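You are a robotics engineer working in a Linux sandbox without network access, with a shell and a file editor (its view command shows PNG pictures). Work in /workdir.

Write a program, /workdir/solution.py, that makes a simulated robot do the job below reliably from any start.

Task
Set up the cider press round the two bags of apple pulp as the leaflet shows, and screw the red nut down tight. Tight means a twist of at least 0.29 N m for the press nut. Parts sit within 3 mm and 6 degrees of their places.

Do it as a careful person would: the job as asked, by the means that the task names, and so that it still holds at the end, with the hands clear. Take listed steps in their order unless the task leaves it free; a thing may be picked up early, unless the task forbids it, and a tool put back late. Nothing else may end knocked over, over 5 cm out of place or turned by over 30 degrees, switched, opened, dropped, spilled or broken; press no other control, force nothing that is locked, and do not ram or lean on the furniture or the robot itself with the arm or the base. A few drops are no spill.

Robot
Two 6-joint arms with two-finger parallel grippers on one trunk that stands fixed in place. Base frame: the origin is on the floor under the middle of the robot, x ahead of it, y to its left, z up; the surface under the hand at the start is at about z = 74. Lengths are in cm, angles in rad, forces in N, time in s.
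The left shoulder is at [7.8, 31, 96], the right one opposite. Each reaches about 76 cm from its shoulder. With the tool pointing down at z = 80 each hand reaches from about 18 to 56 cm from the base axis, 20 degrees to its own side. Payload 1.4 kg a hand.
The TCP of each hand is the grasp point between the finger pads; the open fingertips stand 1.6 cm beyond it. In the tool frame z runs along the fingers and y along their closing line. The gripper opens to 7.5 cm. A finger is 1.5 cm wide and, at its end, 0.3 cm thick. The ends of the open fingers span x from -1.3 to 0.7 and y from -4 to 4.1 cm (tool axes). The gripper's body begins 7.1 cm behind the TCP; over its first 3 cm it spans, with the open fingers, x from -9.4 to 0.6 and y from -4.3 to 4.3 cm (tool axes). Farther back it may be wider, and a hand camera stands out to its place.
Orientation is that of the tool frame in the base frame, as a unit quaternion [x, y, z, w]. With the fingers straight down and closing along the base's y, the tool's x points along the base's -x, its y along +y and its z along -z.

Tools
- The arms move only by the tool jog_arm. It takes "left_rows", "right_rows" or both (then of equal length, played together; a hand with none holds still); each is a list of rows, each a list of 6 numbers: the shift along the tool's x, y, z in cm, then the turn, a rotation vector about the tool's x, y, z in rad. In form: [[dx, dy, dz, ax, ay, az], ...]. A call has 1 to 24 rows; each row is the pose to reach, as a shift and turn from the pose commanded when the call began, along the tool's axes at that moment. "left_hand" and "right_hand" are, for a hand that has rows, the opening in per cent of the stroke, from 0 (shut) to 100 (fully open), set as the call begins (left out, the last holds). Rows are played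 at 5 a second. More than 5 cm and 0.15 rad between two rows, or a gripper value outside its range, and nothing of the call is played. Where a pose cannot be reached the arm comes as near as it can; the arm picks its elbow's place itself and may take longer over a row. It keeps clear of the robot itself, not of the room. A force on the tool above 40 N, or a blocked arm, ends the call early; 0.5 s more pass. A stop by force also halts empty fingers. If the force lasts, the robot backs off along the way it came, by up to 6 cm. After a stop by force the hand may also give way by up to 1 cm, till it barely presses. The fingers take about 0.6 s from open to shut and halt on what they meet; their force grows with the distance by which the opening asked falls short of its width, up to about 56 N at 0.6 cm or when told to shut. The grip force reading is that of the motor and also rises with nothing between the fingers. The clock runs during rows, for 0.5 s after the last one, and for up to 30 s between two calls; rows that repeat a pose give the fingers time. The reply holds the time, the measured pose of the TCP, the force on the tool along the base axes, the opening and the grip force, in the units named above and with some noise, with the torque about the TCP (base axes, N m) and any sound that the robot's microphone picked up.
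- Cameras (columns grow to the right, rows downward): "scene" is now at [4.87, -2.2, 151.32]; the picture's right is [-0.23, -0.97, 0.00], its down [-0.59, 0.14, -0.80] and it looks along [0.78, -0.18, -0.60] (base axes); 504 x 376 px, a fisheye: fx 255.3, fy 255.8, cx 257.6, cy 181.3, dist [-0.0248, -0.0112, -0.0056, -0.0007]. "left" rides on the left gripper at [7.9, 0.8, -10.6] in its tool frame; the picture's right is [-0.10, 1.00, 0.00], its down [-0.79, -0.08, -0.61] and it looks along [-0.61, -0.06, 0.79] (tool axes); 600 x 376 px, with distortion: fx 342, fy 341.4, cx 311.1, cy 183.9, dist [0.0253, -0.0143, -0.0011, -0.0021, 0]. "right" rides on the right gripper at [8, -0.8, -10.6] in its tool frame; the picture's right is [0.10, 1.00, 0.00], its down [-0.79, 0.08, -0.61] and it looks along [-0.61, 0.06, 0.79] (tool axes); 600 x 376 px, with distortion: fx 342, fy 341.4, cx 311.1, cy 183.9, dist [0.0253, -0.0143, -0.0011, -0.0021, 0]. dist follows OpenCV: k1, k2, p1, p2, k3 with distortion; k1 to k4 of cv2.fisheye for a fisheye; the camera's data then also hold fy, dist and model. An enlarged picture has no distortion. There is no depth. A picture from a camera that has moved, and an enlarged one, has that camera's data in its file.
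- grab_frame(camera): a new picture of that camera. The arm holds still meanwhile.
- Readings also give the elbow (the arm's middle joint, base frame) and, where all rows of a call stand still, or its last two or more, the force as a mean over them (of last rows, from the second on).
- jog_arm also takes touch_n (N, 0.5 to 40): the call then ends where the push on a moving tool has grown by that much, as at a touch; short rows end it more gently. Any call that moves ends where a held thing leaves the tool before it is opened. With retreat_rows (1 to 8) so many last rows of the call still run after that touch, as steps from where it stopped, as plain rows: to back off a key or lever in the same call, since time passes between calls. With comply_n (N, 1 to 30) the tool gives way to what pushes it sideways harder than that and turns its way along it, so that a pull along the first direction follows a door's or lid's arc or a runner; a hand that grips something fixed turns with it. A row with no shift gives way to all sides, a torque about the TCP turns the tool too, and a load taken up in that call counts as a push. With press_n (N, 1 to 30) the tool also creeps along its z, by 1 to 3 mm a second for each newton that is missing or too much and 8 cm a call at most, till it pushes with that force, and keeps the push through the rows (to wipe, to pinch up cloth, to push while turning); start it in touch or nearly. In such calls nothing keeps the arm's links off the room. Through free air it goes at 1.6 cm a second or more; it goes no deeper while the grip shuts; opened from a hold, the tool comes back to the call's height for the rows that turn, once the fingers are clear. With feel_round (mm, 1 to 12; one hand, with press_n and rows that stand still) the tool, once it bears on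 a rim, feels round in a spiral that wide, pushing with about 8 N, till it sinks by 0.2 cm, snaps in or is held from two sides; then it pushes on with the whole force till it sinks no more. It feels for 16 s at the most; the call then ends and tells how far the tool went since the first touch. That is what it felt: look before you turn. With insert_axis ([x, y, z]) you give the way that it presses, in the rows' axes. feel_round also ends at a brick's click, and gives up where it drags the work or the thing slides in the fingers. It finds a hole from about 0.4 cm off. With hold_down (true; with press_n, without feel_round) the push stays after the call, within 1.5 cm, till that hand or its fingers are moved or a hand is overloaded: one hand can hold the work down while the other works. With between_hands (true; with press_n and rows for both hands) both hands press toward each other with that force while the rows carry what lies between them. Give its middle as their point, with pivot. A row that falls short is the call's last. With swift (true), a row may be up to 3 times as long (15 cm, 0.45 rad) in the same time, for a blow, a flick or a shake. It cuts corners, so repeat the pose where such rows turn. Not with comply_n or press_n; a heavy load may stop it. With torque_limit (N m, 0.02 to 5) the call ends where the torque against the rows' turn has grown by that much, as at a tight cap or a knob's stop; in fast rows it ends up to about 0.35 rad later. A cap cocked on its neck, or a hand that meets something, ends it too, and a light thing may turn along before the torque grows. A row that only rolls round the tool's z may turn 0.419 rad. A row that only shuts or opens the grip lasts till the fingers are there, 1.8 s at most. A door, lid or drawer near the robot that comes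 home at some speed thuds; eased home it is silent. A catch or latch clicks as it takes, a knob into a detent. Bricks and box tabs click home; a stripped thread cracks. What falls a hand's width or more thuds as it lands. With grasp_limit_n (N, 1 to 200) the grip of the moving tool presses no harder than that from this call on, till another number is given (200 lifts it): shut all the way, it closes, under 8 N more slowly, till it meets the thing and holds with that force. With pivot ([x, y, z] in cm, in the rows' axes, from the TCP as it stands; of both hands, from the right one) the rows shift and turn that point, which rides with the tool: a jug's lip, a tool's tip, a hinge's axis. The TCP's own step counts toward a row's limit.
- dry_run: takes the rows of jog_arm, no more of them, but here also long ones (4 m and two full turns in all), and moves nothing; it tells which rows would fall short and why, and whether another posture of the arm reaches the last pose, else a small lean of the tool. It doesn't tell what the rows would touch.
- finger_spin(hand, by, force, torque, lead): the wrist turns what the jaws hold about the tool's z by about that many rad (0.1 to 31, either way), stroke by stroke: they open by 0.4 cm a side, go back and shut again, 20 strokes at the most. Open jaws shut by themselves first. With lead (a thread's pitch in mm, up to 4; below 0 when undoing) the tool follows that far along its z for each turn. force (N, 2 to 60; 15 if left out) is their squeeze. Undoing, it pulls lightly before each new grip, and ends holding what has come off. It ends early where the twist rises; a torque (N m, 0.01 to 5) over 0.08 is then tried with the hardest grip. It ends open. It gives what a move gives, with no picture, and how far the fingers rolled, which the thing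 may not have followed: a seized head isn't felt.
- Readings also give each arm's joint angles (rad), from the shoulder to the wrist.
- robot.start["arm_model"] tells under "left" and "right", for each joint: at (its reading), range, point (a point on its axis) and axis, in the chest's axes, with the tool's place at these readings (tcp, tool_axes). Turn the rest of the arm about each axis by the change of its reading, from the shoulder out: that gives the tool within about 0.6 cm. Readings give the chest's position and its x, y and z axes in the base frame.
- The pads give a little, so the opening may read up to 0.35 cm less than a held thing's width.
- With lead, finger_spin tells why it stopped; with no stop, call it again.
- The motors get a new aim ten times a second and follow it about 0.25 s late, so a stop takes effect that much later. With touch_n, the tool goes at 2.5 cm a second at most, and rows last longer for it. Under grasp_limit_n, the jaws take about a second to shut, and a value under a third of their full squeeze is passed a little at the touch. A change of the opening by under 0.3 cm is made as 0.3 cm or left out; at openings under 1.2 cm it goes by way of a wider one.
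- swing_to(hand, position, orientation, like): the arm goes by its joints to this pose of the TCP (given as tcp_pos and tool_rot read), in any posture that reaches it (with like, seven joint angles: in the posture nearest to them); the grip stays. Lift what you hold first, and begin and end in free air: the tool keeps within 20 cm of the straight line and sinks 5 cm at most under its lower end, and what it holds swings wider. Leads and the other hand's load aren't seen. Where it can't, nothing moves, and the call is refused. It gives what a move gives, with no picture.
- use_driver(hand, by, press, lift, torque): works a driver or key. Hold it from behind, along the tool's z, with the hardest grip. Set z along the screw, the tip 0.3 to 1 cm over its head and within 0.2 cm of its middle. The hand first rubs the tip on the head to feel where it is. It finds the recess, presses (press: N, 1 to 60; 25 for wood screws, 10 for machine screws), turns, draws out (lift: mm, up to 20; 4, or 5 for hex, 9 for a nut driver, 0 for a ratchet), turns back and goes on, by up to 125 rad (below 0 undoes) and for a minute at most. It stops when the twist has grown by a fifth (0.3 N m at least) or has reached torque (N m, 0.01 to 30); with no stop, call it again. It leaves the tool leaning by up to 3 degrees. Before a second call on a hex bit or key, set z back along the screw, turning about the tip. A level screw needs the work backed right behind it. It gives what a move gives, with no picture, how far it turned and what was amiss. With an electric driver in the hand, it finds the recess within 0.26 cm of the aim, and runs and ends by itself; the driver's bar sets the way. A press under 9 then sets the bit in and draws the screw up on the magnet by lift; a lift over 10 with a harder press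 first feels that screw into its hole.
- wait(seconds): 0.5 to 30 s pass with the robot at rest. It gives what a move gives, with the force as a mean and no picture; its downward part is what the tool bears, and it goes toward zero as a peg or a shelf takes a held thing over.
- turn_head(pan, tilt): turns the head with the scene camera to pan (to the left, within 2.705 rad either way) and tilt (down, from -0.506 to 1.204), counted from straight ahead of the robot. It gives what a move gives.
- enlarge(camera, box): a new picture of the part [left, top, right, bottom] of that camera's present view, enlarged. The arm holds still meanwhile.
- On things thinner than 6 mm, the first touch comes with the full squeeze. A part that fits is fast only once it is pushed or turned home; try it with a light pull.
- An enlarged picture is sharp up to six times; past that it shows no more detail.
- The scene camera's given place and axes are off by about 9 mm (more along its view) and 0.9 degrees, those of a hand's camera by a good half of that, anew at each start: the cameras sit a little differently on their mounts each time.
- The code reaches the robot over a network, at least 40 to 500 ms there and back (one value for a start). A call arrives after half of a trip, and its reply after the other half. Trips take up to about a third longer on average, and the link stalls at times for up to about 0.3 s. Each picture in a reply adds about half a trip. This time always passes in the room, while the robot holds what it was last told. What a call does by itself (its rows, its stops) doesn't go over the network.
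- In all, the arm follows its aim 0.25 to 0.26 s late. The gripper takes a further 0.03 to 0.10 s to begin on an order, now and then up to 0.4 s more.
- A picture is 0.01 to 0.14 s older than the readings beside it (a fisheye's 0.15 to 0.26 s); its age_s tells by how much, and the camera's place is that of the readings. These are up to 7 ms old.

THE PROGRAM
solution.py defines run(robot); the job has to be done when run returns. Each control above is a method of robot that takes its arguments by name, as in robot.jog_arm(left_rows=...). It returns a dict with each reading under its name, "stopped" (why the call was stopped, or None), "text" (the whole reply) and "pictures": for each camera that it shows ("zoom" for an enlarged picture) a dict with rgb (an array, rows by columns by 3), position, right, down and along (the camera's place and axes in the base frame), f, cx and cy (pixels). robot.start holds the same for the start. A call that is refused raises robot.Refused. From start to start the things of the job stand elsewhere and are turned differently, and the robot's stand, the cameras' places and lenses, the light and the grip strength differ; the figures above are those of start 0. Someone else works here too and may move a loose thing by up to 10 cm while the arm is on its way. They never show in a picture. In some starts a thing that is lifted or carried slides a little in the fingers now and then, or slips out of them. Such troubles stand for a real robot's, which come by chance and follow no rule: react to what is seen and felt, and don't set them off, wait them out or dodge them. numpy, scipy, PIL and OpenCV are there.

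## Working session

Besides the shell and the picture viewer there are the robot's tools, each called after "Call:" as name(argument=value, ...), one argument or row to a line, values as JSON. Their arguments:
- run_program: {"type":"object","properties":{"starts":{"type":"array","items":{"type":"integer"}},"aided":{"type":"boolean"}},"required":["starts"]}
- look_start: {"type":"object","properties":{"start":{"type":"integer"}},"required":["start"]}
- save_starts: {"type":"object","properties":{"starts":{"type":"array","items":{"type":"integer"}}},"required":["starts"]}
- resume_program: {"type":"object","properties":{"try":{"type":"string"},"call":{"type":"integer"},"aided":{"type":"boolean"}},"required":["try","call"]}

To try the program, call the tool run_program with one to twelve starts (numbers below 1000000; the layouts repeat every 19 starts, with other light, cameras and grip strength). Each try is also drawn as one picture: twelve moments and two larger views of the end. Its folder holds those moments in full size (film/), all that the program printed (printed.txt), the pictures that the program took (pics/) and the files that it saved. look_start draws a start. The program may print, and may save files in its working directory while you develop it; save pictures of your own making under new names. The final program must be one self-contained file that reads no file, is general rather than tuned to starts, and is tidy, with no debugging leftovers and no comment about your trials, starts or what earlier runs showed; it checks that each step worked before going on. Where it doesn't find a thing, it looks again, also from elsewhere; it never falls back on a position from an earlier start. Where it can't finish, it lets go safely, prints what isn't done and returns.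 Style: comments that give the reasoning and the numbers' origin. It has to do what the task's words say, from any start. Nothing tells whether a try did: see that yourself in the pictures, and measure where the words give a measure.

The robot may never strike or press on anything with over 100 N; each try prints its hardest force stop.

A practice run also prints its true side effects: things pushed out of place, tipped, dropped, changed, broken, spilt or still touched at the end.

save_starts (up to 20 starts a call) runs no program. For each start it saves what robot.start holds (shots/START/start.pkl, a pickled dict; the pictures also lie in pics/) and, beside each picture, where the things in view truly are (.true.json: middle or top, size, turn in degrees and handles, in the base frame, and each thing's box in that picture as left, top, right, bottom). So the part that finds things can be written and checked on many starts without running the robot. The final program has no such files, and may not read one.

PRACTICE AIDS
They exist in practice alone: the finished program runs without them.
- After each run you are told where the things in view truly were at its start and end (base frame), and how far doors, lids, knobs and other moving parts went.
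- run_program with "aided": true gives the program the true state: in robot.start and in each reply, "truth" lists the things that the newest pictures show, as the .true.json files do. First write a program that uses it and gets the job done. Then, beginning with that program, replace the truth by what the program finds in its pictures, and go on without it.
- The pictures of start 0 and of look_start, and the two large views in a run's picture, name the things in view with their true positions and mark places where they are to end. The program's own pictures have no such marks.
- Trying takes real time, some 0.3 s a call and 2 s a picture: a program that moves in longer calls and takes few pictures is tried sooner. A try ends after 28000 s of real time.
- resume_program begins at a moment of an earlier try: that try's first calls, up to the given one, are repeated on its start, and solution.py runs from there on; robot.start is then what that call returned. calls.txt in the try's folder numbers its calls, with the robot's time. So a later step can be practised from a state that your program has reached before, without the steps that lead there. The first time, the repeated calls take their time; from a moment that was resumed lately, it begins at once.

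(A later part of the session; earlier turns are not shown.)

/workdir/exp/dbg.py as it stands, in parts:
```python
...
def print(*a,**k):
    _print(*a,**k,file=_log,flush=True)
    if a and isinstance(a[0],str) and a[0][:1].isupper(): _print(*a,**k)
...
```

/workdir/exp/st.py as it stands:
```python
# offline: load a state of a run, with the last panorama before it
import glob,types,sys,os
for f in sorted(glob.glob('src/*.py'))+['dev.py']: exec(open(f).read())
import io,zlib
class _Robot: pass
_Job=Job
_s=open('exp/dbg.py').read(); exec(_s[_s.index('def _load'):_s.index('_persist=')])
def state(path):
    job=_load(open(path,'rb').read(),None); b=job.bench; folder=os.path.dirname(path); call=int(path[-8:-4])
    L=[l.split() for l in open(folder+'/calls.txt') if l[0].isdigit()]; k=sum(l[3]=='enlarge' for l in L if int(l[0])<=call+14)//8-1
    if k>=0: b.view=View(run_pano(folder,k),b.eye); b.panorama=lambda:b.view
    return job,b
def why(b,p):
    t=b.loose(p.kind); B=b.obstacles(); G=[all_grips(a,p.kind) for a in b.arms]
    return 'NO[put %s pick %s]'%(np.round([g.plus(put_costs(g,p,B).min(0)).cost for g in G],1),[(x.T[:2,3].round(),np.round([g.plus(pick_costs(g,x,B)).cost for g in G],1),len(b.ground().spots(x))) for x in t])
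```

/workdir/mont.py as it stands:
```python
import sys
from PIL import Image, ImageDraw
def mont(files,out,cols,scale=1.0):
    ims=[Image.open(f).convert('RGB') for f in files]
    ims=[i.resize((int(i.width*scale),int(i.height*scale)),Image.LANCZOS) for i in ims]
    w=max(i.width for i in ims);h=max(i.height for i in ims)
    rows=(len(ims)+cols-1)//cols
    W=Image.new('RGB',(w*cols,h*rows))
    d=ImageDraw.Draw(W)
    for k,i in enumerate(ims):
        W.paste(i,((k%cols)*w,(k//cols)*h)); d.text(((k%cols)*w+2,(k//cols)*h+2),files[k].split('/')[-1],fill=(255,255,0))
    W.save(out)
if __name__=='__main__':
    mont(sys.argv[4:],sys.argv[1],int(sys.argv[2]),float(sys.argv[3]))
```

Call:
run_program(
  starts=[12,17,6],
)

```text
start 12: the program ran to its end; ended at 1654 s after 976 calls; force stops 0; side effects: none; picture: runs/024_start12/film.png
truly, at the start (base frame, cm): press pan middle [36.4, -11.0, 83.8], turned -90.0 degrees; oak stave middle [22.4, 15.4, 78.9], turned 105.0 degrees; oak stave middle [39.8, 16.8, 78.9], turned -78.0 degrees; oak stave middle [28.2, 18.9, 78.9], turned 67.0 degrees; oak stave middle [39.6, 33.2, 78.9], turned 176.0 degrees; oak stave middle [54.6, 1.2, 78.5], turned 49.0 degrees; oak stave middle [40.5, 11.9, 78.9], turned -85.0 degrees; oak stave middle [31.5, 11.0, 78.9], turned -90.0 degrees; oak stave middle [37.5, 11.0, 78.9], turned -90.0 degrees; oak stave middle [43.5, 11.0, 78.9], turned -90.0 degrees; oak stave middle [44.8, 14.9, 78.9], turned 173.0 degrees; basket hoop middle [44.3, -42.5, 75.3], turned -90.0 degrees; pulp bag middle [49.1, 28.5, 77.6], turned -144.0 degrees; half board middle [31.6, -45.2, 76.1], turned -90.0 degrees; press block middle [24.5, -31.0, 75.9], turned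 0.0 degrees; pulp bag middle [26.9, 27.8, 77.6], turned 16.0 degrees
truly, at the end (base frame, cm): press pan middle [36.4, -11.0, 83.8], turned -90.0 degrees; oak stave middle [42.3, -15.1, 81.8], turned 55.0 degrees; oak stave middle [42.1, -6.8, 81.8], turned -53.0 degrees; oak stave middle [29.3, -11.1, 81.8], turned -90.0 degrees; oak stave middle [38.7, -17.8, 81.8], turned -161.0 degrees; oak stave middle [43.6, -10.9, 81.8], turned -89.0 degrees; oak stave middle [30.6, -6.9, 81.8], turned -125.0 degrees; oak stave middle [34.3, -17.8, 81.8], turned -17.0 degrees; oak stave middle [30.7, -15.3, 81.8], turned 126.0 degrees; basket hoop middle [36.5, -11.0, 85.7], turned -118.0 degrees; pulp bag middle [33.3, -11.1, 80.5], turned 91.0 degrees; half board middle [39.8, -11.0, 85.5], turned -89.0 degrees; press block middle [24.5, -31.0, 75.9], turned 0.0 degrees; pulp bag middle [40.0, -11.2, 80.5], turned -89.0 degrees; half board middle [32.9, -11.2, 85.5], turned 91.0 degrees; press block middle [36.4, -13.8, 86.9], turned 90.0 degrees
Trouble: the half board isn't where it was seen
Trouble: no hand can bring a block to its place
Trouble: no hand can bring a block to its place
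Trouble: no hand can bring a block to its place
Trouble: no hand can bring a block to its place
Trouble: no hand can bring a block to its place
Trouble: no hand can bring a block to its place
Trouble: no hand can bring a block to its place
Trouble: no hand can bring a block to its place
Not finished: no hand can bring a block to its place
End calls 976 real 1808 cpu 172

start 17: the program ran to its end; ended at 2181 s after 1378 calls; force stops 0; side effects: none; picture: runs/024_start17/film.png
truly, at the start (base frame, cm): press pan middle [40.3, -2.2, 83.8], turned -94.0 degrees; oak stave middle [45.8, 30.2, 78.9], turned -19.0 degrees; oak stave middle [35.8, 23.5, 78.9], turned -91.0 degrees; oak stave middle [44.7, 25.8, 78.9], turned -126.0 degrees; oak stave middle [36.6, 33.6, 78.9], turned 38.0 degrees; oak stave middle [53.8, 23.3, 78.9], turned -91.0 degrees; oak stave middle [29.7, 16.6, 78.9], turned -91.0 degrees; oak stave middle [35.7, 16.5, 78.9], turned -91.0 degrees; oak stave middle [43.9, 15.6, 78.9], turned 97.0 degrees; oak stave middle [47.7, 16.4, 78.9], turned -91.0 degrees; oak stave middle [65.0, 11.1, 78.5], turned 13.0 degrees; basket hoop middle [49.6, -36.4, 75.3], turned -92.0 degrees; pulp bag middle [52.0, 36.1, 77.6], turned 171.0 degrees; half board middle [36.8, -38.7, 76.1], turned -92.0 degrees; press block middle [30.2, -24.3, 75.9], turned -2.0 degrees; pulp bag middle [28.5, 34.7, 77.6], turned 73.0 degrees
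truly, at the end (base frame, cm): press pan middle [40.3, -2.2, 83.8], turned -94.0 degrees; oak stave middle [43.0, 4.3, 81.8], turned -22.0 degrees; oak stave middle [34.9, 2.4, 81.8], turned -130.0 degrees; oak stave middle [45.8, -6.8, 81.8], turned -130.0 degrees; oak stave middle [37.7, -8.8, 81.8], turned -22.0 degrees; oak stave middle [42.0, -9.1, 81.8], turned 14.0 degrees; oak stave middle [47.4, -2.7, 81.8], turned -94.0 degrees; oak stave middle [46.4, 1.5, 81.8], turned -58.0 degrees; oak stave middle [34.4, -6.0, 81.8], turned 123.0 degrees; oak stave middle [33.3, -1.7, 81.8], turned -95.0 degrees; basket hoop middle [40.5, -2.0, 85.7], turned 16.0 degrees; pulp bag middle [37.2, -2.1, 80.5], turned 85.0 degrees; half board middle [43.7, -2.5, 85.5], turned -94.0 degrees; press block middle [30.2, -24.3, 75.9], turned -2.0 degrees; pulp bag middle [43.8, -2.5, 80.5], turned -94.0 degrees; half board middle [36.9, -1.9, 85.5], turned 86.0 degrees
Trouble: the stave isn't where it was seen
Trouble: the stave doesn't go down into its place
Trouble: the stave doesn't go down into its place
Trouble: the stave doesn't go down into its place
Trouble: the stave doesn't go down into its place
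Trouble: the stave doesn't go down into its place
Trouble: the stave doesn't go down into its place
Trouble: the stave isn't in the fingers as it was
Trouble: no hand can bring a block to its place
Trouble: no hand can bring a block to its place
Trouble: no hand can bring a block to its place
Trouble: no hand can bring a block to its place
Trouble: no hand can bring a block to its place
Trouble: no hand can bring a block to its place
Trouble: no hand can bring a block to its place
Trouble: no hand can bring a block to its place
Not finished: no hand can bring a block to its place
End calls 1378 real 2697 cpu 215

start 6: the program ran to its end; ended at 908 s after 451 calls; force stops 0; side effects: press bag is still touched; picture: runs/024_start6/film.png
truly, at the start (base frame, cm): press pan middle [42.9, 4.4, 83.8], turned -92.0 degrees; oak stave middle [31.5, 37.2, 78.9], turned 155.0 degrees; oak stave middle [42.8, 39.3, 78.9], turned -100.0 degrees; oak stave middle [41.9, 51.4, 78.5], turned -111.0 degrees; oak stave middle [38.8, 38.7, 78.9], turned 13.0 degrees; oak stave middle [52.7, 32.2, 78.9], turned -91.0 degrees; oak stave middle [28.6, 25.5, 78.9], turned -91.0 degrees; oak stave middle [34.6, 25.4, 78.9], turned -91.0 degrees; oak stave middle [40.6, 25.3, 78.9], turned -91.0 degrees; oak stave middle [44.0, 26.8, 78.9], turned -114.0 degrees; oak stave middle [63.7, 19.0, 78.5], turned 93.0 degrees; basket hoop middle [49.3, -27.5, 75.3], turned -90.0 degrees; pulp bag middle [49.7, 41.5, 77.6], turned 64.0 degrees; half board middle [36.6, -30.2, 76.1], turned -90.0 degrees; press block middle [29.5, -16.0, 75.9], turned 0.0 degrees; pulp bag middle [30.0, 44.5, 77.6], turned 169.0 degrees
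truly, at the end (base frame, cm): press pan middle [42.9, 4.4, 83.8], turned -92.0 degrees; oak stave middle [31.5, 37.2, 78.9], turned 155.0 degrees; oak stave middle [42.8, 39.3, 78.9], turned -100.0 degrees; oak stave middle [41.9, 51.4, 78.5], turned -111.0 degrees; oak stave middle [38.8, 38.7, 78.9], turned 13.0 degrees; oak stave middle [52.7, 32.2, 78.9], turned -91.0 degrees; oak stave middle [28.6, 25.5, 78.9], turned -91.0 degrees; oak stave middle [34.6, 25.4, 78.9], turned -91.0 degrees; oak stave middle [40.6, 25.3, 78.9], turned -91.0 degrees; oak stave middle [44.0, 26.8, 78.9], turned -114.0 degrees; oak stave middle [63.7, 19.0, 78.5], turned 93.0 degrees; basket hoop middle [49.3, -27.5, 75.3], turned -90.0 degrees; pulp bag middle [22.3, 47.0, 96.0], turned 167.0 degrees; half board middle [36.6, -30.2, 76.1], turned -90.0 degrees; press block middle [29.5, -16.0, 75.9], turned 0.0 degrees; pulp bag middle [38.6, 7.3, 81.1], turned -150.0 degrees
Trouble: the left arm was stopped: stopped in row 11 (left hand): the held thing left the tool; the commanded pose is now the measured one
Trouble: the bag doesn't go down into its place
Trouble: the bag doesn't go down into its place
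Trouble: the bag doesn't go down into its place
Trouble: the bag isn't in the fingers as it was
Trouble: the bag isn't in the fingers as it was
Trouble: the bag isn't in the fingers as it was
Trouble: the bag isn't in the fingers as it was
Not finished: the bag isn't in the fingers as it was
End calls 451 real 1101 cpu 158
```

View /workdir/runs/024_start12/film.png

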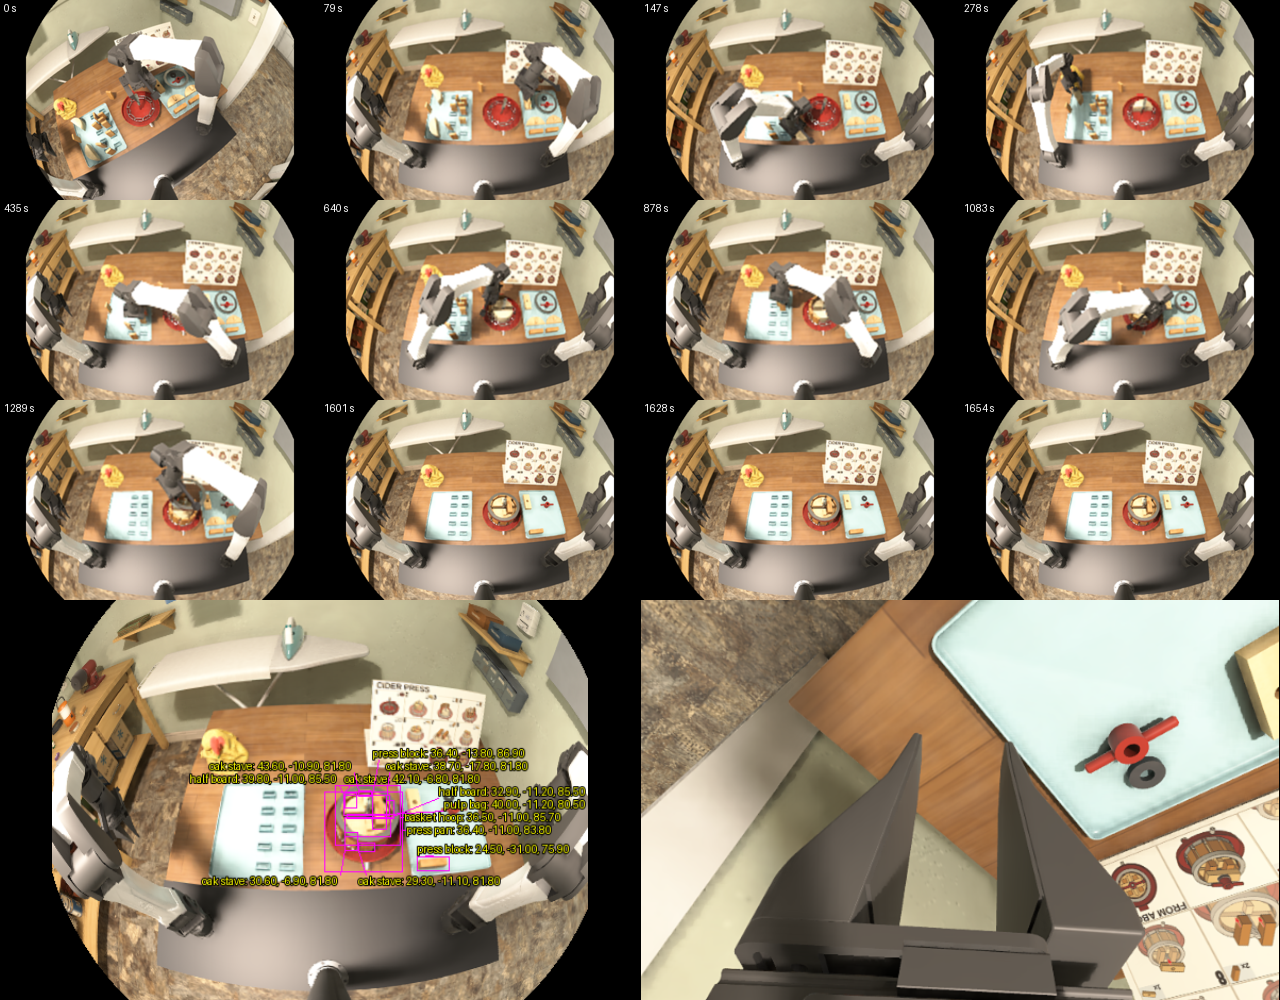

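```bash
cd /workdir; grep -v '^     \|^  L[0-9]* c[0-9]* t' runs/024_start12/log.txt | cut -c1-190 | head -170
```

```text
== state 0 prepare () real 0 cpu 1
  L1 c14 survey 20 things 32s pan [ 36.76 -10.78] -88.7 weak [('stave', array([39., 34., 79.]), np.float64(0.5))]
== state 32 fill bag real 110 cpu 35
plan bag left 2.4 [26.64 27.95 77.65] -> [24.21  2.62 77.25] False
   gripped 4.80 of 4.85 lean 0 [-0.01  0.   -0.01  0.    0.18  0.  ]
   lower -> 0.06 (end -0.70 entry -inf) [-0.04  0.05 -0.06  0.11  0.16 -0.13] [0.5 1.  2.7]
   rests [ 0.04  0.01  0.1   0.3  -0.01 -2.  ]
plan bag right 4.4 [24.23  2.66 77.35] -> [ 40.18 -10.7   80.55] True
   gripped 4.12 of 3.95 lean 1 [-0.06  0.   -0.09  0.    0.12  0.  ]
   lower -> 0.20 (end -0.10 entry -inf) [-0.07 -0.01 -0.2  -0.21  0.55 -0.57] [ 1.  -0.2  1.2]
   rests [ 0.13  0.11  0.04 -0.06  0.1   0.46]
  placed bag 0.17 cm 0.5 deg
== state 119 fill bag real 280 cpu 52
plan bag left 3.4 [48.78 28.87 77.65] -> [26.21  2.62 77.25] False
   gripped 4.80 of 4.85 lean 0 [-0.06  0.   -0.06  0.    0.11  0.  ]
   lower -> 0.06 (end -0.70 entry -inf) [ 0.01  0.07 -0.06 -0.49 -0.1   0.09] [-0.7  1.7  1.1]
   rests [ 0.03  0.07  0.17  0.14 -0.01  0.09]
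plan bag right 4.1 [26.17  2.55 77.42] -> [ 33.39 -10.85  80.55] True
   gripped 4.72 of 4.60 lean 13 [-0.02  0.   -0.08  0.    0.26  0.  ]
   lower -> -0.00 (end -0.10 entry -inf) [-0.15 -0.08  0.   -0.49 -0.27 -0.03] [ 0.2 -0.9  2. ]
   rests [-0.02 -0.21  0.06  0.3  -0.04  0.38]
  placed bag 0.22 cm 0.5 deg
== state 204 fill stave real 432 cpu 66
plan stave right 0.9 [31.5  11.24 78.9 ] -> [ 43.92 -10.63  81.8 ] True
   gripped 1.12 of 1.20 lean 12 [-0.06  0.   -0.11  0.    0.36  0.  ]
   lower -> -0.07 (end -0.10 entry 1.57) [-0.05 -0.    0.07  0.33  0.32  0.19] [-2.9 -1.1  3.6]
   rests [-0.09  0.02 -0.02  0.15 -0.05 -0.48]
  placed stave 0.10 cm 0.5 deg
== state 247 fill stave real 508 cpu 70
plan stave left 1.4 [39.3  33.58 78.9 ] -> [42.45 -6.48 81.8 ] True
  L32 c258 survey 20 things 3s pan [ 36.76 -10.78] -88.7 weak [('stave', array([39., 34., 79.]), np.float64(0.5))]
plan stave left 1.4 [39.73 17.16 78.9 ] -> [42.42 -6.47 81.8 ] True
   gripped 1.12 of 1.20 lean 24 [ 0.04  0.   -0.02  0.    0.44  0.  ]
   lower -> 0.08 (end -0.10 entry 1.57) [-0.01 -0.03 -0.08 -0.12 -0.21  0.08] [ 0.2 -0.1  1. ]
   rests [-0.06 -0.02  0.03 -0.31 -0.16 -0.34]
  placed stave 0.07 cm 0.5 deg
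== state 296 fill stave real 595 cpu 79
plan stave left 0.8 [39.3  33.58 78.9 ] -> [38.81 -3.96 81.8 ] True
  L38 c307 survey 20 things 3s pan [ 36.76 -10.78] -88.7 weak [('stave', array([39., 34., 79.]), np.float64(0.5))]
plan stave left 0.8 [39.3  33.58 78.9 ] -> [38.81 -3.96 81.8 ] True
   gripped 1.12 of 1.20 lean 12 [0.05 0.   0.01 0.   0.29 0.  ]
   lower -> 0.05 (end -0.10 entry 1.57) [-0.07 -0.03 -0.05  0.22  0.35 -0.08] [ 1.4 -1.9  6. ]
   rests [ 0.04 -0.01  0.04  0.42  0.03  0.27]
  placed stave 0.06 cm 0.5 deg
== state 352 fill stave real 688 cpu 88
plan stave left 0.8 [28.08 19.11 78.9 ] -> [34.42 -4.05 81.8 ] True
   gripped 1.12 of 1.20 lean 12 [-0.03  0.   -0.13  0.    0.11  0.  ]
   lower -> 0.10 (end -0.10 entry 1.57) [-0.03  0.08 -0.1   0.34 -0.48  0.16] [-0.6 -1.3  5.4]
   rests [ 0.01  0.01  0.02 -0.46  0.1  -0.46]
  placed stave 0.02 cm 0.7 deg
== state 392 fill stave real 761 cpu 91
plan stave left 1.7 [37.5 11.3 78.9] -> [30.9  -6.72 81.8 ] True
   gripped 1.12 of 1.20 lean 12 [-0.03  0.   -0.12  0.   -0.16  0.  ]
   lower -> 0.31 (end -0.10 entry 1.57) [-0.04 -0.23 -0.31 -0.64  0.27 -0.22] [ 1.  -0.8  3.9]
   rests [0.02 0.1  0.03 0.37 0.06 0.26]
  placed stave 0.11 cm 0.5 deg
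== state 428 fill stave real 830 cpu 94
plan stave right 2.8 [22.37 15.46 78.9 ] -> [ 42.62 -14.82  81.8 ] True
   gripped 1.12 of 1.20 lean 24 [-0.07  0.   -0.03  0.    0.18  0.  ]
   lower -> -0.03 (end -0.10 entry 1.57) [ 0.01 -0.01  0.03  0.06 -0.31 -0.1 ] [-0.1 -1.2  6.9]
   rests [ 0.01 -0.01  0.03  0.19 -0.01  1.14]
  placed stave 0.03 cm 1.2 deg
== state 473 fill stave real 919 cpu 98
plan stave right 3.5 [40.49 12.24 78.9 ] -> [ 39.13 -17.51  81.8 ] True
   gripped 1.12 of 1.20 lean 24 [0.02 0.   0.11 0.   0.3  0.  ]
   lower -> -0.05 (end -0.10 entry 1.57) [-0.07  0.01  0.05 -0.17 -0.06  0.04] [-0.5 -0.1  6.1]
   rests [ 0.07 -0.    0.02 -0.1   0.03  0.24]
  placed stave 0.07 cm 0.3 deg
== state 517 fill stave real 1003 cpu 102
plan stave left 2.6 [43.49 11.37 78.9 ] -> [ 34.72 -17.6   81.8 ] True
   gripped 1.12 of 1.20 lean 36 [-0.02  0.   -0.12  0.    0.19  0.  ]
   lower -> 0.04 (end -0.10 entry 1.57) [ 0.01  0.01 -0.04  0.44  0.55  0.09] [ 0.6 -2.4  4.9]
   rests [ 0.05  0.01 -0.    0.11  0.05 -0.24]
  placed stave 0.05 cm 0.3 deg
== state 563 fill stave real 1094 cpu 109
plan stave left 1.4 [44.73 15.31 78.9 ] -> [ 31.1  -15.09  81.8 ] True
   gripped 1.12 of 1.20 lean 24 [ 0.01  0.   -0.01  0.    0.05  0.  ]
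   lower -> -0.04 (end -0.10 entry 1.57) [-0.01  0.06  0.04  0.72  0.2   0.18] [ 0.5 -0.6  4.8]
   rests [ 0.03  0.02 -0.01 -0.03  0.06  0.84]
  placed stave 0.04 cm 0.9 deg
== state 601 fill stave real 1171 cpu 114
plan stave left 1.9 [54.33  1.67 78.9 ] -> [50.21 23.62 78.9 ] False
   gripped 3.44 of 3.45 lean 23 [-0.32  0.   -0.33  0.   -0.65  0.  ]
   lower -> 0.17 (end -0.70 entry -inf) [-0.09  0.04 -0.17 -0.38  0.2   0.1 ] [ 1.4 -0.1  4.5]
   rests [ 0.04 -0.07  0.05  0.44 -0.03  0.13]
plan stave left 0.8 [50.24 23.55 78.95] -> [ 29.68 -10.92  81.8 ] True
   gripped 1.12 of 1.20 lean 12 [-0.04  0.   -0.02  0.    0.2   0.  ]
   lower -> 0.03 (end -0.10 entry 1.57) [ 0.06 -0.01 -0.03  0.07  0.22  0.11] [ 0.7 -1.5  4.1]
   rests [ 0.07  0.04 -0.    0.44  0.13  0.3 ]
  placed stave 0.08 cm 0.5 deg
== state 700 fill hoop real 1340 cpu 122
plan hoop right 2.1 [ 45.04 -42.23  75.3 ] -> [ 36.82 -10.75  85.7 ] True
   gripped 1.48 of 1.56 lean 12 [0.04 0.   0.05 0.   0.08 0.  ]
   lower -> 0.75 (end 0.80 entry 1.70) [-0.13 -0.03 -0.75 -0.38  0.46 -0.01] [ 0.7 -0.3 -1.6]
   rests [ 0.02  0.01  0.04  0.01  0.04 -0.  ]
  placed hoop 0.05 cm 0.0 deg
== state 736 fill half board real 1411 cpu 126
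plan half board right 1.8 [ 32.39 -45.15  75.15] -> [ 40.33 -10.68  84.5 ] True
   gripped 1.52 of 1.62 lean 0 [-0.03  0.    0.08  0.   -0.07  0.  ]
   lower -> 0.09 (end 0.20 entry -inf) [-0.01 -0.06 -0.09 -0.12  0.6  -0.1 ] [0.3 0.8 1.5]
   rests [ 0.01 -0.09  0.06  0.54  0.6   0.17]
  placed half board 0.11 cm 0.8 deg
== state 775 fill half board real 1499 cpu 128
plan half board right 1.2 [ 32.21 -31.68  75.15] -> [ 34.21 -48.38  75.15] False
Trouble: the half board isn't where it was seen
  L95 c799 survey 20 things 9s pan [ 36.76 -10.79] -88.5 weak []
plan half board right 1.4 [ 29.84 -38.01  75.15] -> [ 35.21 -47.38  75.15] False
   gripped 1.52 of 1.62 lean 12 [ 0.01  0.   -0.    0.    0.26  0.  ]
   lower -> -0.01 (end -0.70 entry -inf) [-0.16  0.08  0.01  0.02  0.12 -0.09] [-0.9  1.8  4. ]
   rests [ 0.23 -0.03 -0.02 -0.53 -0.18  0.15]
plan half board right 2.6 [ 35.42 -47.47  75.13] -> [ 33.24 -10.88  84.5 ] True
   gripped 1.52 of 1.62 lean 25 [-0.    0.   -0.01  0.    0.02  0.  ]
   lower -> 0.16 (end 0.20 entry -inf) [ 0.03 -0.08 -0.16 -0.28  0.49 -0.26] [-1.5 -0.4  0.3]
   rests [-0.06 -0.09  0.04 -0.15 -0.28  0.65]
  placed half board 0.12 cm 0.7 deg
== state 869 fill block real 1658 cpu 147
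plan block right 4.6 [ 25.19 -42.01  75.9 ] -> [ 36.84 -13.59  86.75] True
   gripped 2.32 of 2.40 lean 0 [ 0.1   0.   -0.01 -0.    0.22  0.  ]
   lower -> 0.11 (end -0.10 entry -inf) [ 0.07 -0.03 -0.11  0.05 -0.    0.31] [1.2 0.5 4. ]
   rests [-0.02 -0.04  0.08  0.06  0.05 -0.1 ]
  placed block 0.09 cm 0.1 deg
== state 902 fill block real 1718 cpu 149
Trouble: no hand can bring a block to its place
  L111 c922 survey 20 things 1s pan [ 36.76 -10.79] -88.5 weak []
Trouble: no hand can bring a block to its place
  L112 c931 survey 20 things 1s pan [ 36.76 -10.79] -88.5 weak []
Trouble: no hand can bring a block to its place
  L113 c940 survey 20 things 1s pan [ 36.76 -10.79] -88.5 weak []
Trouble: no hand can bring a block to its place
  L114 c949 survey 20 things 1s pan [ 36.76 -10.79] -88.5 weak []
Trouble: no hand can bring a block to its place
  L115 c958 survey 20 things 1s pan [ 36.76 -10.79] -88.5 weak []
Trouble: no hand can bring a block to its place
  L116 c967 survey 20 things 1s pan [ 36.76 -10.79] -88.5 weak []
Trouble: no hand can bring a block to its place
  L117 c976 survey 20 things 1s pan [ 36.76 -10.79] -88.5 weak []
Trouble: no hand can bring a block to its place
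Not finished: no hand can bring a block to its place
End calls 976 real 1808 cpu 172
```

```bash
cd /workdir && export OMP_NUM_THREADS=1 OPENBLAS_NUM_THREADS=1; cat > /tmp/a.py <<'E'
exec(open('exp/st.py').read())
for f in ('runs/024_start12/state0902.bin',sorted(glob.glob('runs/024_start17/state*.bin'))[-1]):
    job,b=state(f)
    p=[p for s in job.steps for p in s if not p.thing][0]
    print(why(b,p))
E
python3 /tmp/a.py; awk '/== state/{s=$0} /doesn.t go down|isn.t in the fingers/{print s; exit}' runs/024_start17/log.txt; grep -n "Trouble\|== state" runs/024_start17/log.txt | cut -c1-100
```

```text
NO[put [3.7 3.7] pick [(array([ 25., -31.]), array([inf, inf]), 3984)]]
NO[put [3.7 3.7] pick [(array([ 30., -34.]), array([4.6, 0.3]), 4160), (array([ 31., -23.]), array([2.1, 0.3]), 4160)]]
== state 590 fill stave real 1142 cpu 113
1:== state 0 prepare () real 0 cpu 1
9:== state 34 fill bag real 110 cpu 34
31:== state 80 fill bag real 206 cpu 43
64:== state 176 fill stave real 364 cpu 56
87:== state 226 fill stave real 445 cpu 61
109:== state 270 fill stave real 517 cpu 65
132:== state 312 fill stave real 585 cpu 70
153:== state 350 fill stave real 653 cpu 74
175:== state 394 fill stave real 726 cpu 78
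199:== state 437 fill stave real 816 cpu 83
227:== state 495 fill stave real 957 cpu 92
231:Trouble: the stave isn't where it was seen
256:== state 551 fill stave real 1068 cpu 107
278:== state 590 fill stave real 1142 cpu 113
316:Trouble: the stave doesn't go down into its place
353:Trouble: the stave doesn't go down into its place
391:Trouble: the stave doesn't go down into its place
425:Trouble: the stave doesn't go down into its place
463:Trouble: the stave doesn't go down into its place
501:Trouble: the stave doesn't go down into its place
520:Trouble: the stave isn't in the fingers as it was
544:== state 1124 fill hoop real 2314 cpu 143
565:== state 1174 fill half board real 2387 cpu 147
588:== state 1211 fill half board real 2437 cpu 149
626:== state 1302 fill block real 2567 cpu 158
627:Trouble: no hand can bring a block to its place
629:Trouble: no hand can bring a block to its place
631:Trouble: no hand can bring a block to its place
633:Trouble: no hand can bring a block to its place
635:Trouble: no hand can bring a block to its place
637:Trouble: no hand can bring a block to its place
639:Trouble: no hand can bring a block to its place
641:Trouble: no hand can bring a block to its place
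```

```bash
cd /workdir && grep -v '^     ' runs/024_start6/log.txt | cut -c1-230 | head -60
```

```text
== state 0 prepare () real 0 cpu 1
  L1 c14 survey 20 things 30s pan [42.68  4.19] -92.5 weak [('bag', array([30., 45., 78.]), np.float64(0.62))]
  L2 c17 t53 l 0.00 0.87 hand [ 0.22  0.23 -0.17 -1.16  0.56  2.77]
  L3 c20 t58 l 0.00 0.89 hand [-0.14 -0.22  0.12  0.14  0.04 -0.14]
  L4 c23 t65 l 0.00 0.88 hand [-0.2  -0.12 -0.    0.2   0.27 -0.07]
  L5 c28 t79 r 0.00 0.81 hand [ 0.55 -0.37 -0.19  1.8   0.67 -1.37]
  L6 c31 t84 r 0.00 0.75 hand [ 0.   -0.09 -0.03 -0.11 -0.48  0.  ]
  L7 c34 t91 r 0.00 0.84 hand [ 0.06  0.16  0.08  0.27 -0.09  0.11]
== state 34 fill bag real 113 cpu 33
plan bag left 1.3 [30.09 44.53 77.65] -> [28.27 16.41 77.25] False
  L8 c39 t116 l 1.00 0.88 hand [-0.23 -0.08  0.12  0.54  0.03  0.05] bag [ 0.11  0.01  0.01  0.   -0.02 -0.17] [0.12 0.11 0.12]
  L9 c41 t119 l 0.96 0.85 hand [-0.02 -0.07 -0.04  0.07 -0.09  0.09] bag [ 0.08 -0.04  0.01  0.01 -0.07  0.03] [0.1  0.09 0.1 ]
   gripped 4.82 of 4.85 lean 0 [0.06 0.   0.01 0.   0.28 0.  ]
  L10 c50 t138 l 0.92 0.88 hand [ 0.01  0.05  0.02 -0.05  0.04 -0.02] bag [-0.09  0.03  0.14  0.48  0.79 -0.07] [0.03 0.02 0.04]
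  L11 c52 t141 l 0.93 0.87 hand [-0.04  0.    0.01 -0.08 -0.09  0.05] bag [-0.01  0.    0.01  0.   -0.08  0.15] [0.03 0.02 0.04]
   lower -> -0.02 (end -0.70 entry -inf) [-0.02 -0.04  0.02  0.22  0.21 -0.06] [-1.3  1.2  3.1]
  L12 c67 t163 l 1.00 0.88 hand [ 0.01 -0.08  0.02  0.03 -0.07  0.14] bag [ 0.1  -0.06  0.11  0.32 -0.11 -0.27] [0.07 0.05 0.07]
   rests [ 0.1  -0.06  0.11  0.32 -0.11 -0.27]
plan bag left 3.6 [28.17 16.47 77.36] -> [46.09  4.07 80.55] True
  L13 c70 t170 l 0.94 0.91 hand [-0.05 -0.04 -0.02 -0.06 -0.1  -0.05] bag [-0.04  0.    0.02 -0.12 -0.18  0.08] [0.07 0.05 0.07]
  L14 c72 t174 l 0.96 0.88 hand [-0.03  0.03  0.   -0.03 -0.02 -0.05] bag [ 0.02  0.   -0.03 -0.03 -0.44  0.02] [0.05 0.06 0.06]
   gripped 4.50 of 4.30 lean 13 [ 0.06  0.   -0.06  0.    0.28  0.  ]
  !! call 79 jog_arm stopped in row 11 (left hand): the held thing left the tool; the commanded pose is now the measured one | ['stopped in row 11 (left hand): the held thing left the tool; the commanded pose is now the measured o
Trouble: the left arm was stopped: stopped in row 11 (left hand): the held thing left the tool; the commanded pose is now the measured one
  L15 c90 survey 20 things 12s pan [42.68  4.19] -92.5 weak [('bag', array([ 86., -19.,  78.]), np.float64(0.55))]
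plan bag left 1.0 [49.73 41.32 77.65] -> [28.27 14.41 77.25] False
  L16 c93 t228 l 0.96 0.93 hand [ 0.03 -0.01 -0.05 -0.01  0.04 -0.07] bag [ 0.   -0.06  0.    0.02  0.01 -0.54] [0.12 0.1  0.11]
  L17 c95 t231 l 0.91 0.80 hand [ 0.01 -0.02 -0.03  0.05 -0.02 -0.04] bag [-0.02  0.01  0.05 -0.   -0.02  0.12] [0.08 0.07 0.09]
   gripped 4.82 of 4.85 lean 12 [0.05 0.   0.18 0.   0.05 0.  ]
  L18 c109 t262 l 0.77 0.67 hand [ 0.05  0.03  0.03  0.06  0.04 -0.11] bag [ 0.12  0.03  0.08  0.26  0.77 -0.26] [0.03 0.02 0.04]
  L19 c112 t266 l 0.77 0.68 hand [-0.03 -0.06 -0.03  0.02  0.12  0.04] bag [ 0.   -0.    0.   -0.02  0.01 -0.03] [0.02 0.02 0.03]
   lower -> 0.08 (end -0.70 entry -inf) [-0.03  0.02 -0.08  0.24  0.08  0.08] [-0.8 -0.1  4.9]
  L20 c129 t290 l 1.00 0.56 hand [-0.01 -0.02  0.01 -0.03  0.01  0.1 ] bag [ 0.04 -0.01  0.04 -0.01  0.22 -0.82] [0.1  0.06 0.08]
   rests [ 0.04 -0.01  0.04 -0.01  0.22 -0.81]
plan bag left 5.6 [28.26 14.37 77.29] -> [46.09  4.05 80.55] True
  L21 c133 t305 l 0.94 0.72 hand [ 0.08 -0.01 -0.01 -0.03  0.01 -0.01] bag [ 0.04  0.08 -0.    0.   -0.03 -0.02] [0.08 0.09 0.08]
  L22 c135 t309 l 0.96 0.76 hand [-0.02 -0.04  0.02  0.05  0.01 -0.08] bag [ 0.05 -0.06  0.   -0.03 -0.17 -0.06] [0.07 0.08 0.08]
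   gripped 4.18 of 3.95 lean 12 [-0.    0.   -0.03  0.    0.18  0.  ]
  L23 c150 t339 l 0.84 0.68 hand [-0.07  0.06  0.08  0.17 -0.09 -0.02] bag [-0.25 -0.16 -0.9   1.16 10.45 -0.24] [0.07 0.05 0.09]
  L24 c154 t346 l 0.47 0.63 hand [ 0.15 -0.18 -0.08  0.24  0.13 -0.02] bag [-0.04 -0.   -0.2   0.16  2.39 -0.16] [0.1  0.07 0.14]
  L25 c154 t346 l 0.90 0.62 hand [ 0.01 -0.01 -0.01  0.07  0.03 -0.  ] bag [-0.37  0.02 -0.65  0.3   5.83  1.12] [0.09 0.12 0.07]
   lower -> 1.41 (end -0.10 entry -inf) [-0.1   0.57 -1.4   2.08 -0.47  0.44] [1.6 0.2 1. ]
  L26 c181 t391 l 0.76 0.58 hand [-0.2   0.04 -0.01  0.19 -0.07  0.03] bag [-0.14  0.11 -0.1   2.82  3.38 -0.61] [0.09 0.11 0.06]
   lower -> 1.08 (end -0.10 entry -inf) [ 0.    0.81 -1.07  1.57  0.68  0.3 ] [2.1 1.1 0.7]
  L27 c204 t431 l 0.93 0.59 hand [ 0.09 -0.09  0.09  0.16 -0.06 -0.03] bag [ 0.05 -0.   -0.   -0.01 -1.73  0.28] [0.05 0.08 0.07]
   lower -> 1.16 (end -0.10 entry -inf) [ 0.04  0.75 -1.16  1.26  0.89  0.29] [3.  0.3 0.3]
Trouble: the bag doesn't go down into its place
  L28 c234 survey 20 things 14s pan [42.67  4.19] -92.4 weak [('bag', array([49., 52., 77.]), np.float64(0.62))]
plan bag left 0.8 [21.14 45.46 95.78] -> [46.07  4.04 80.55] True
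  L29 c239 t507 l 0.87 0.56 hand [-0.05  0.05  0.01  0.16  0.   -0.02] bag [-0.05 -0.01 -0.03 -0.11 -0.47  0.14] [0.08 0.12 0.06]
  L30 c241 t510 l 0.87 0.60 hand [-0.03  0.04  0.01  0.12  0.04  0.04] bag [-0.03  0.01 -0.    0.17  0.14  0.05] [0.09 0.07 0.06]
   lower -> 1.12 (end -0.10 entry -inf) [-0.11  0.71 -1.11  1.91 -0.18 -0.27] [ 0.8 -0.3 -0.7]
  L31 c259 t541 l 0.84 0.59 hand [0.07 0.04 0.04 0.07 0.05 0.04] bag [-0.08 -0.04 -0.08 -0.45  4.15 -1.17] [0.05 0.06 0.07]
   lower -> 0.83 (end -0.10 entry -inf) [-0.46  0.57 -0.82  2.49  0.74 -0.  ] [ 1.7  0.1 -1. ]
  L32 c280 t578 l 0.79 0.57 hand [-0.03  0.02  0.02  0.08 -0.09 -0.01] bag [-0.01  0.   -0.05  0.08  1.31 -0.07] [0.07 0.08 0.06]
   lower -> 1.25 (end -0.10 entry -inf) [ 0.04  0.62 -1.21  2.82  0.73  0.09] [3.6 1.2 1.7]
Trouble: the bag doesn't go down into its place
  L33 c313 survey 20 things 14s pan [42.67  4.19] -92.4 weak [('bag', array([ 86., -19.,  78.]), np.float64(0.57))]
plan bag left 0.9 [21.38 45.76 96.72] -> [46.06  4.04 80.55] True
  L34 c318 t656 l 0.46 0.58 hand [-0.02  0.05 -0.05  0.18  0.14 -0.02] bag [-0.02 -0.11 -0.03 -1.11 -0.23 -0.36] [0.12 0.09 0.12]
```

```bash
cd /workdir && grep "!! call 79" runs/024_start6/log.txt; python3 mont.py pics/m.png 3 0.62 runs/024_start6/L013.jpg runs/024_start6/L014.jpg runs/024_start6/L022.jpg runs/024_start6/L023.jpg runs/024_start6/L025.jpg runs/024_start6/L027.jpg; sed -n 278,316p runs/024_start17/log.txt | cut -c1-200;  sed -n 501,544p runs/024_start17/log.txt | cut -c1-200
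```

```text
  !! call 79 jog_arm stopped in row 11 (left hand): the held thing left the tool; the commanded pose is now the measured one | ['stopped in row 11 (left hand): the held thing left the tool; the commanded pose is now the measured one']
== state 590 fill stave real 1142 cpu 113
plan stave left 3.7 [64.44 12.8  78.9 ] -> [33.25 -0.49 81.8 ] True
  L72 c596 t1008 l 0.93 0.93 hand [-0.09 -0.05  0.01  0.04 -0.07 -0.02] stave [-0.41  0.26  0.05 -0.03 -0.02  0.53] [0.28 0.14 0.17]
  L73 c598 t1011 l 0.70 0.70 hand [-0.01  0.04 -0.04  0.01 -0.   -0.02] stave [ 0.36 -0.11 -0.21  0.06 -0.03  0.28] [0.31 0.11 0.14]
   gripped 1.10 of 1.20 lean 48 [-0.04  0.   -0.08  0.    0.07  0.  ]
  L74 c609 t1033 l 0.94 0.76 hand [ 0.08  0.09 -0.09 -0.08 -0.02 -0.07] stave [-0.02  0.08 -0.09  0.42  0.3  -0.34] [0.13 0.02 0.03]
  L75 c612 t1037 l 0.91 0.75 hand [-0.01 -0.1   0.06 -0.03  0.03 -0.03] stave [-0.01 -0.   -0.01 -0.    0.33 -0.07] [0.17 0.02 0.03]
     1.66 1.90 lag 0.24 [-0.02  0.05] [ 0.  -0.3 -0.2] 
     1.41 1.68 lag 0.28 [0.04 0.04] [ 0.1  0.4 -0.3] 
     1.16 1.63 lag 0.47 [-0.15  0.15] [-0.2  1.2  1.5] 
     0.91 1.61 lag 0.70 [-0.24  0.23] [0.3 0.8 2.2] 
     0.66 1.60 lag 0.94 [-0.24  0.23] [-0.6  1.9  3.6] 
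     0.66 1.61 lag 0.95 [-0.14  0.3 ] [0.3 1.6 3.7] w
     0.66 1.61 lag 0.95 [-0.12  0.33] [-0.1  2.1  4.9] w
     0.66 1.61 lag 0.95 [-0.09  0.36] [-0.3  2.4  4.6] w
   lower -> 1.61 (end -0.10 entry 1.57) [-0.09  0.36 -1.61  0.7  -0.4  -0.2 ] [-0.3  2.4  4.6]
  L76 c632 t1067 l 0.94 0.76 hand [-0.01 -0.02  0.02 -0.01 -0.01 -0.03] stave [-0.02 -0.    0.   -0.02  0.2  -0.02] [0.21 0.03 0.03]
     1.81 2.05 lag 0.24 [-0.04 -0.  ] [-1.  -0.5 -1.1] 
     1.56 2.04 lag 0.49 [-0.12  0.06] [ 0.1 -0.2 -0.5] 
     1.31 1.82 lag 0.51 [-0.08  0.01] [ 0.4  0.6 -0.1] 
     1.06 1.61 lag 0.55 [-0.12  0.  ] [-0.4 -0.2  1. ] 
     0.81 1.60 lag 0.80 [-0.26  0.16] [1.  0.1 2. ] 
     0.56 1.58 lag 1.02 [-0.23  0.22] [-1.6 -0.1  4.1] 
     0.56 1.57 lag 1.02 [-0.24  0.21] [-0.4  0.7  2.9] w
     0.56 1.58 lag 1.02 [-0.2   0.27] [-0.6  1.   5.4] w
     0.56 1.60 lag 1.05 [-0.22  0.27] [0.1 1.3 4.2] w
   lower -> 1.60 (end -0.10 entry 1.57) [-0.22  0.27 -1.6   0.69 -0.48  0.08] [0.1 1.3 4.2]
  L77 c645 t1088 l 0.91 0.76 hand [ 0.1   0.09 -0.04 -0.08  0.05 -0.06] stave [-0.02 -0.    0.   -0.09  0.09 -0.02] [0.25 0.04 0.03]
     1.74 2.03 lag 0.29 [-0.18  0.04] [ 3.3 -3.1 -0.1] 
     1.49 1.91 lag 0.42 [-0.23  0.11] [ 0.4 -0.9  0. ] 
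     1.24 1.74 lag 0.50 [-0.27  0.11] [0.  0.8 0.8] 
     0.99 1.62 lag 0.63 [-0.22  0.18] [-0.1  1.1  3.9] 
     0.74 1.60 lag 0.86 [-0.22  0.2 ] [0.1 1.8 4.2] 
     0.49 1.59 lag 1.10 [-0.17  0.22] [0.  1.6 5.1] 
     0.49 1.57 lag 1.08 [-0.15  0.28] [-0.3  1.5  3.2] w
     0.49 1.57 lag 1.08 [-0.14  0.33] [-0.1  1.   4.9] w
     0.49 1.58 lag 1.09 [-0.09  0.34] [-0.3  0.7  3.9] w
   lower -> 1.58 (end -0.10 entry 1.57) [-0.09  0.34 -1.58  0.51  0.97  0.04] [-0.3  0.7  3.9]
Trouble: the stave doesn't go down into its place
Trouble: the stave doesn't go down into its place
  L103 c1037 survey 20 things 2s pan [40.36 -0.9 ] -92.9 weak []
plan stave left 0.9 [20.37 45.96 94.07] -> [33.25 -0.53 81.8 ] True
  L104 c1044 t1719 l 0.61 0.78 hand [ 0.03  0.05 -0.01 -0.07  0.03 -0.04] stave [-0.44  0.04  0.12  0.11  0.57 -1.01] [0.28 0.06 0.09]
  L105 c1051 t1728 l 0.71 0.64 hand [-0.08 -0.21 -0.01  0.22 -0.06 -0.12] stave [ 0.    0.03  0.01 -0.02  1.18  1.13] [0.35 0.04 0.11]
     1.67 1.89 lag 0.22 [0.48 0.07] [-3.4 -1.   1.2] 
     1.42 1.78 lag 0.36 [0.5  0.09] [-3.8 -0.3  2.4] 
     1.17 1.62 lag 0.44 [0.32 0.39] [-2.6  0.2  1.4] 
     0.92 1.74 lag 0.82 [-0.84  0.86] [-3.   0.1  1.7] 
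     0.67 1.59 lag 0.92 [-0.83  0.84] [-2.4 -1.3  2.2] 
     0.42 1.48 lag 1.05 [-0.82  0.84] [-0.9 -1.5  3.1] 
     0.17 1.44 lag 1.26 [-0.82  0.85] [-1.2 -0.8  6.9] 
     -0.08 1.45 lag 1.52 [-0.84  0.85] [-1.5 -0.3  5.8] 
     -0.08 1.44 lag 1.52 [-0.82  0.88] [-1.5 -0.6  5.3] w
     -0.08 1.49 lag 1.56 [-0.84  0.87] [-1.1 -0.8  0.9] w
     -0.08 1.45 lag 1.53 [-0.81  0.89] [-0.9  1.1  4.6] w
   lower -> 1.45 (end -0.10 entry 1.57) [-0.81  0.89 -1.45  3.41  1.48  0.66] [-0.9  1.1  4.6]
  L106 c1077 t1769 l 0.52 0.64 hand [-0.14  0.05  0.06 -0.08 -0.11  0.18] stave [-0.22  0.    0.04  0.01  0.9  -0.64] [0.45 0.05 0.13]
  L107 c1077 t1769 l 0.60 0.62 hand [-0.02  0.01  0.02 -0.01 -0.06  0.03] stave [-0.18  0.04  0.04 -0.02 -0.25 -0.25] [0.49 0.08 0.16]
Trouble: the stave isn't in the fingers as it was
  L108 c1089 survey 20 things 2s pan [40.36 -0.9 ] -92.9 weak []
plan stave left 0.7 [20.14 45.92 94.89] -> [33.25 -0.53 81.8 ] True
  L109 c1096 t1799 l 0.71 0.73 hand [ 0.02  0.08  0.01 -0.05  0.01 -0.02] stave [-0.65  0.09  0.2   0.91  5.88 -0.03] [0.26 0.05 0.1 ]
  L110 c1100 t1805 l 0.76 0.63 hand [-0.03 -0.09  0.01  0.04 -0.01 -0.07] stave [ 0.05 -0.04 -0.   -0.15 -0.66 -0.91] [0.32 0.03 0.12]
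     1.70 1.92 lag 0.22 [-0.    0.06] [-1.8  1.1  0. ] 
     1.45 1.87 lag 0.42 [-0.1   0.08] [-0.3  1.3 -0.3] 
     1.20 1.61 lag 0.41 [-0.16  0.1 ] [0.  0.6 0.1] 
     0.95 1.39 lag 0.44 [0.   0.05] [ 0.1  0.2 -0.2] 
     0.70 1.18 lag 0.48 [ 0.04 -0.  ] [0.3 0.  1.2] 
     0.45 1.18 lag 0.73 [0.09 0.07] [0.7 1.3 4.2] 
     0.20 1.18 lag 0.98 [0.06 0.08] [-0.4  0.3  4.8] 
     0.20 1.15 lag 0.96 [0.06 0.27] [-1.4  0.4  3.9] w
     0.20 0.50 lag 0.31 [0.03 0.59] [ 1.7 -1.5  0.8] w
     -0.05 0.42 lag 0.48 [0.02 0.59] [ 0.5 -0.4  0.9] 
     -0.30 0.28 lag 0.59 [0.1  0.59] [-0.6 -0.2  1. ] 
     -0.55 0.20 lag 0.75 [0.05 0.55] [-0.1 -1.5 -0.6] 
     -0.80 0.03 lag 0.83 [0.06 0.57] [-0.2  0.4  1.3] 
     -1.05 -0.01 lag 1.04 [0.07 0.59] [-0.3  1.2  5.7] 
     -1.30 -0.01 lag 1.29 [0.05 0.59] [-0.3  1.6  6. ] 
   lower -> -0.01 (end -0.10 entry 1.57) [ 0.05  0.59  0.01  1.13 -0.18  0.64] [-0.3  1.6  6. ]
  L111 c1124 t1838 l 0.67 0.71 hand [-0.03 -0.02  0.04  0.1   0.06  0.05] stave [-0.03  0.03 -0.01 -0.14 -0.25 -0.38] [0.17 0.07 0.11]
   rests [ 0.03 -0.03 -0.01  0.14  0.25 -0.38]
  placed stave 0.05 cm 0.5 deg
== state 1124 fill hoop real 2314 cpu 143
```

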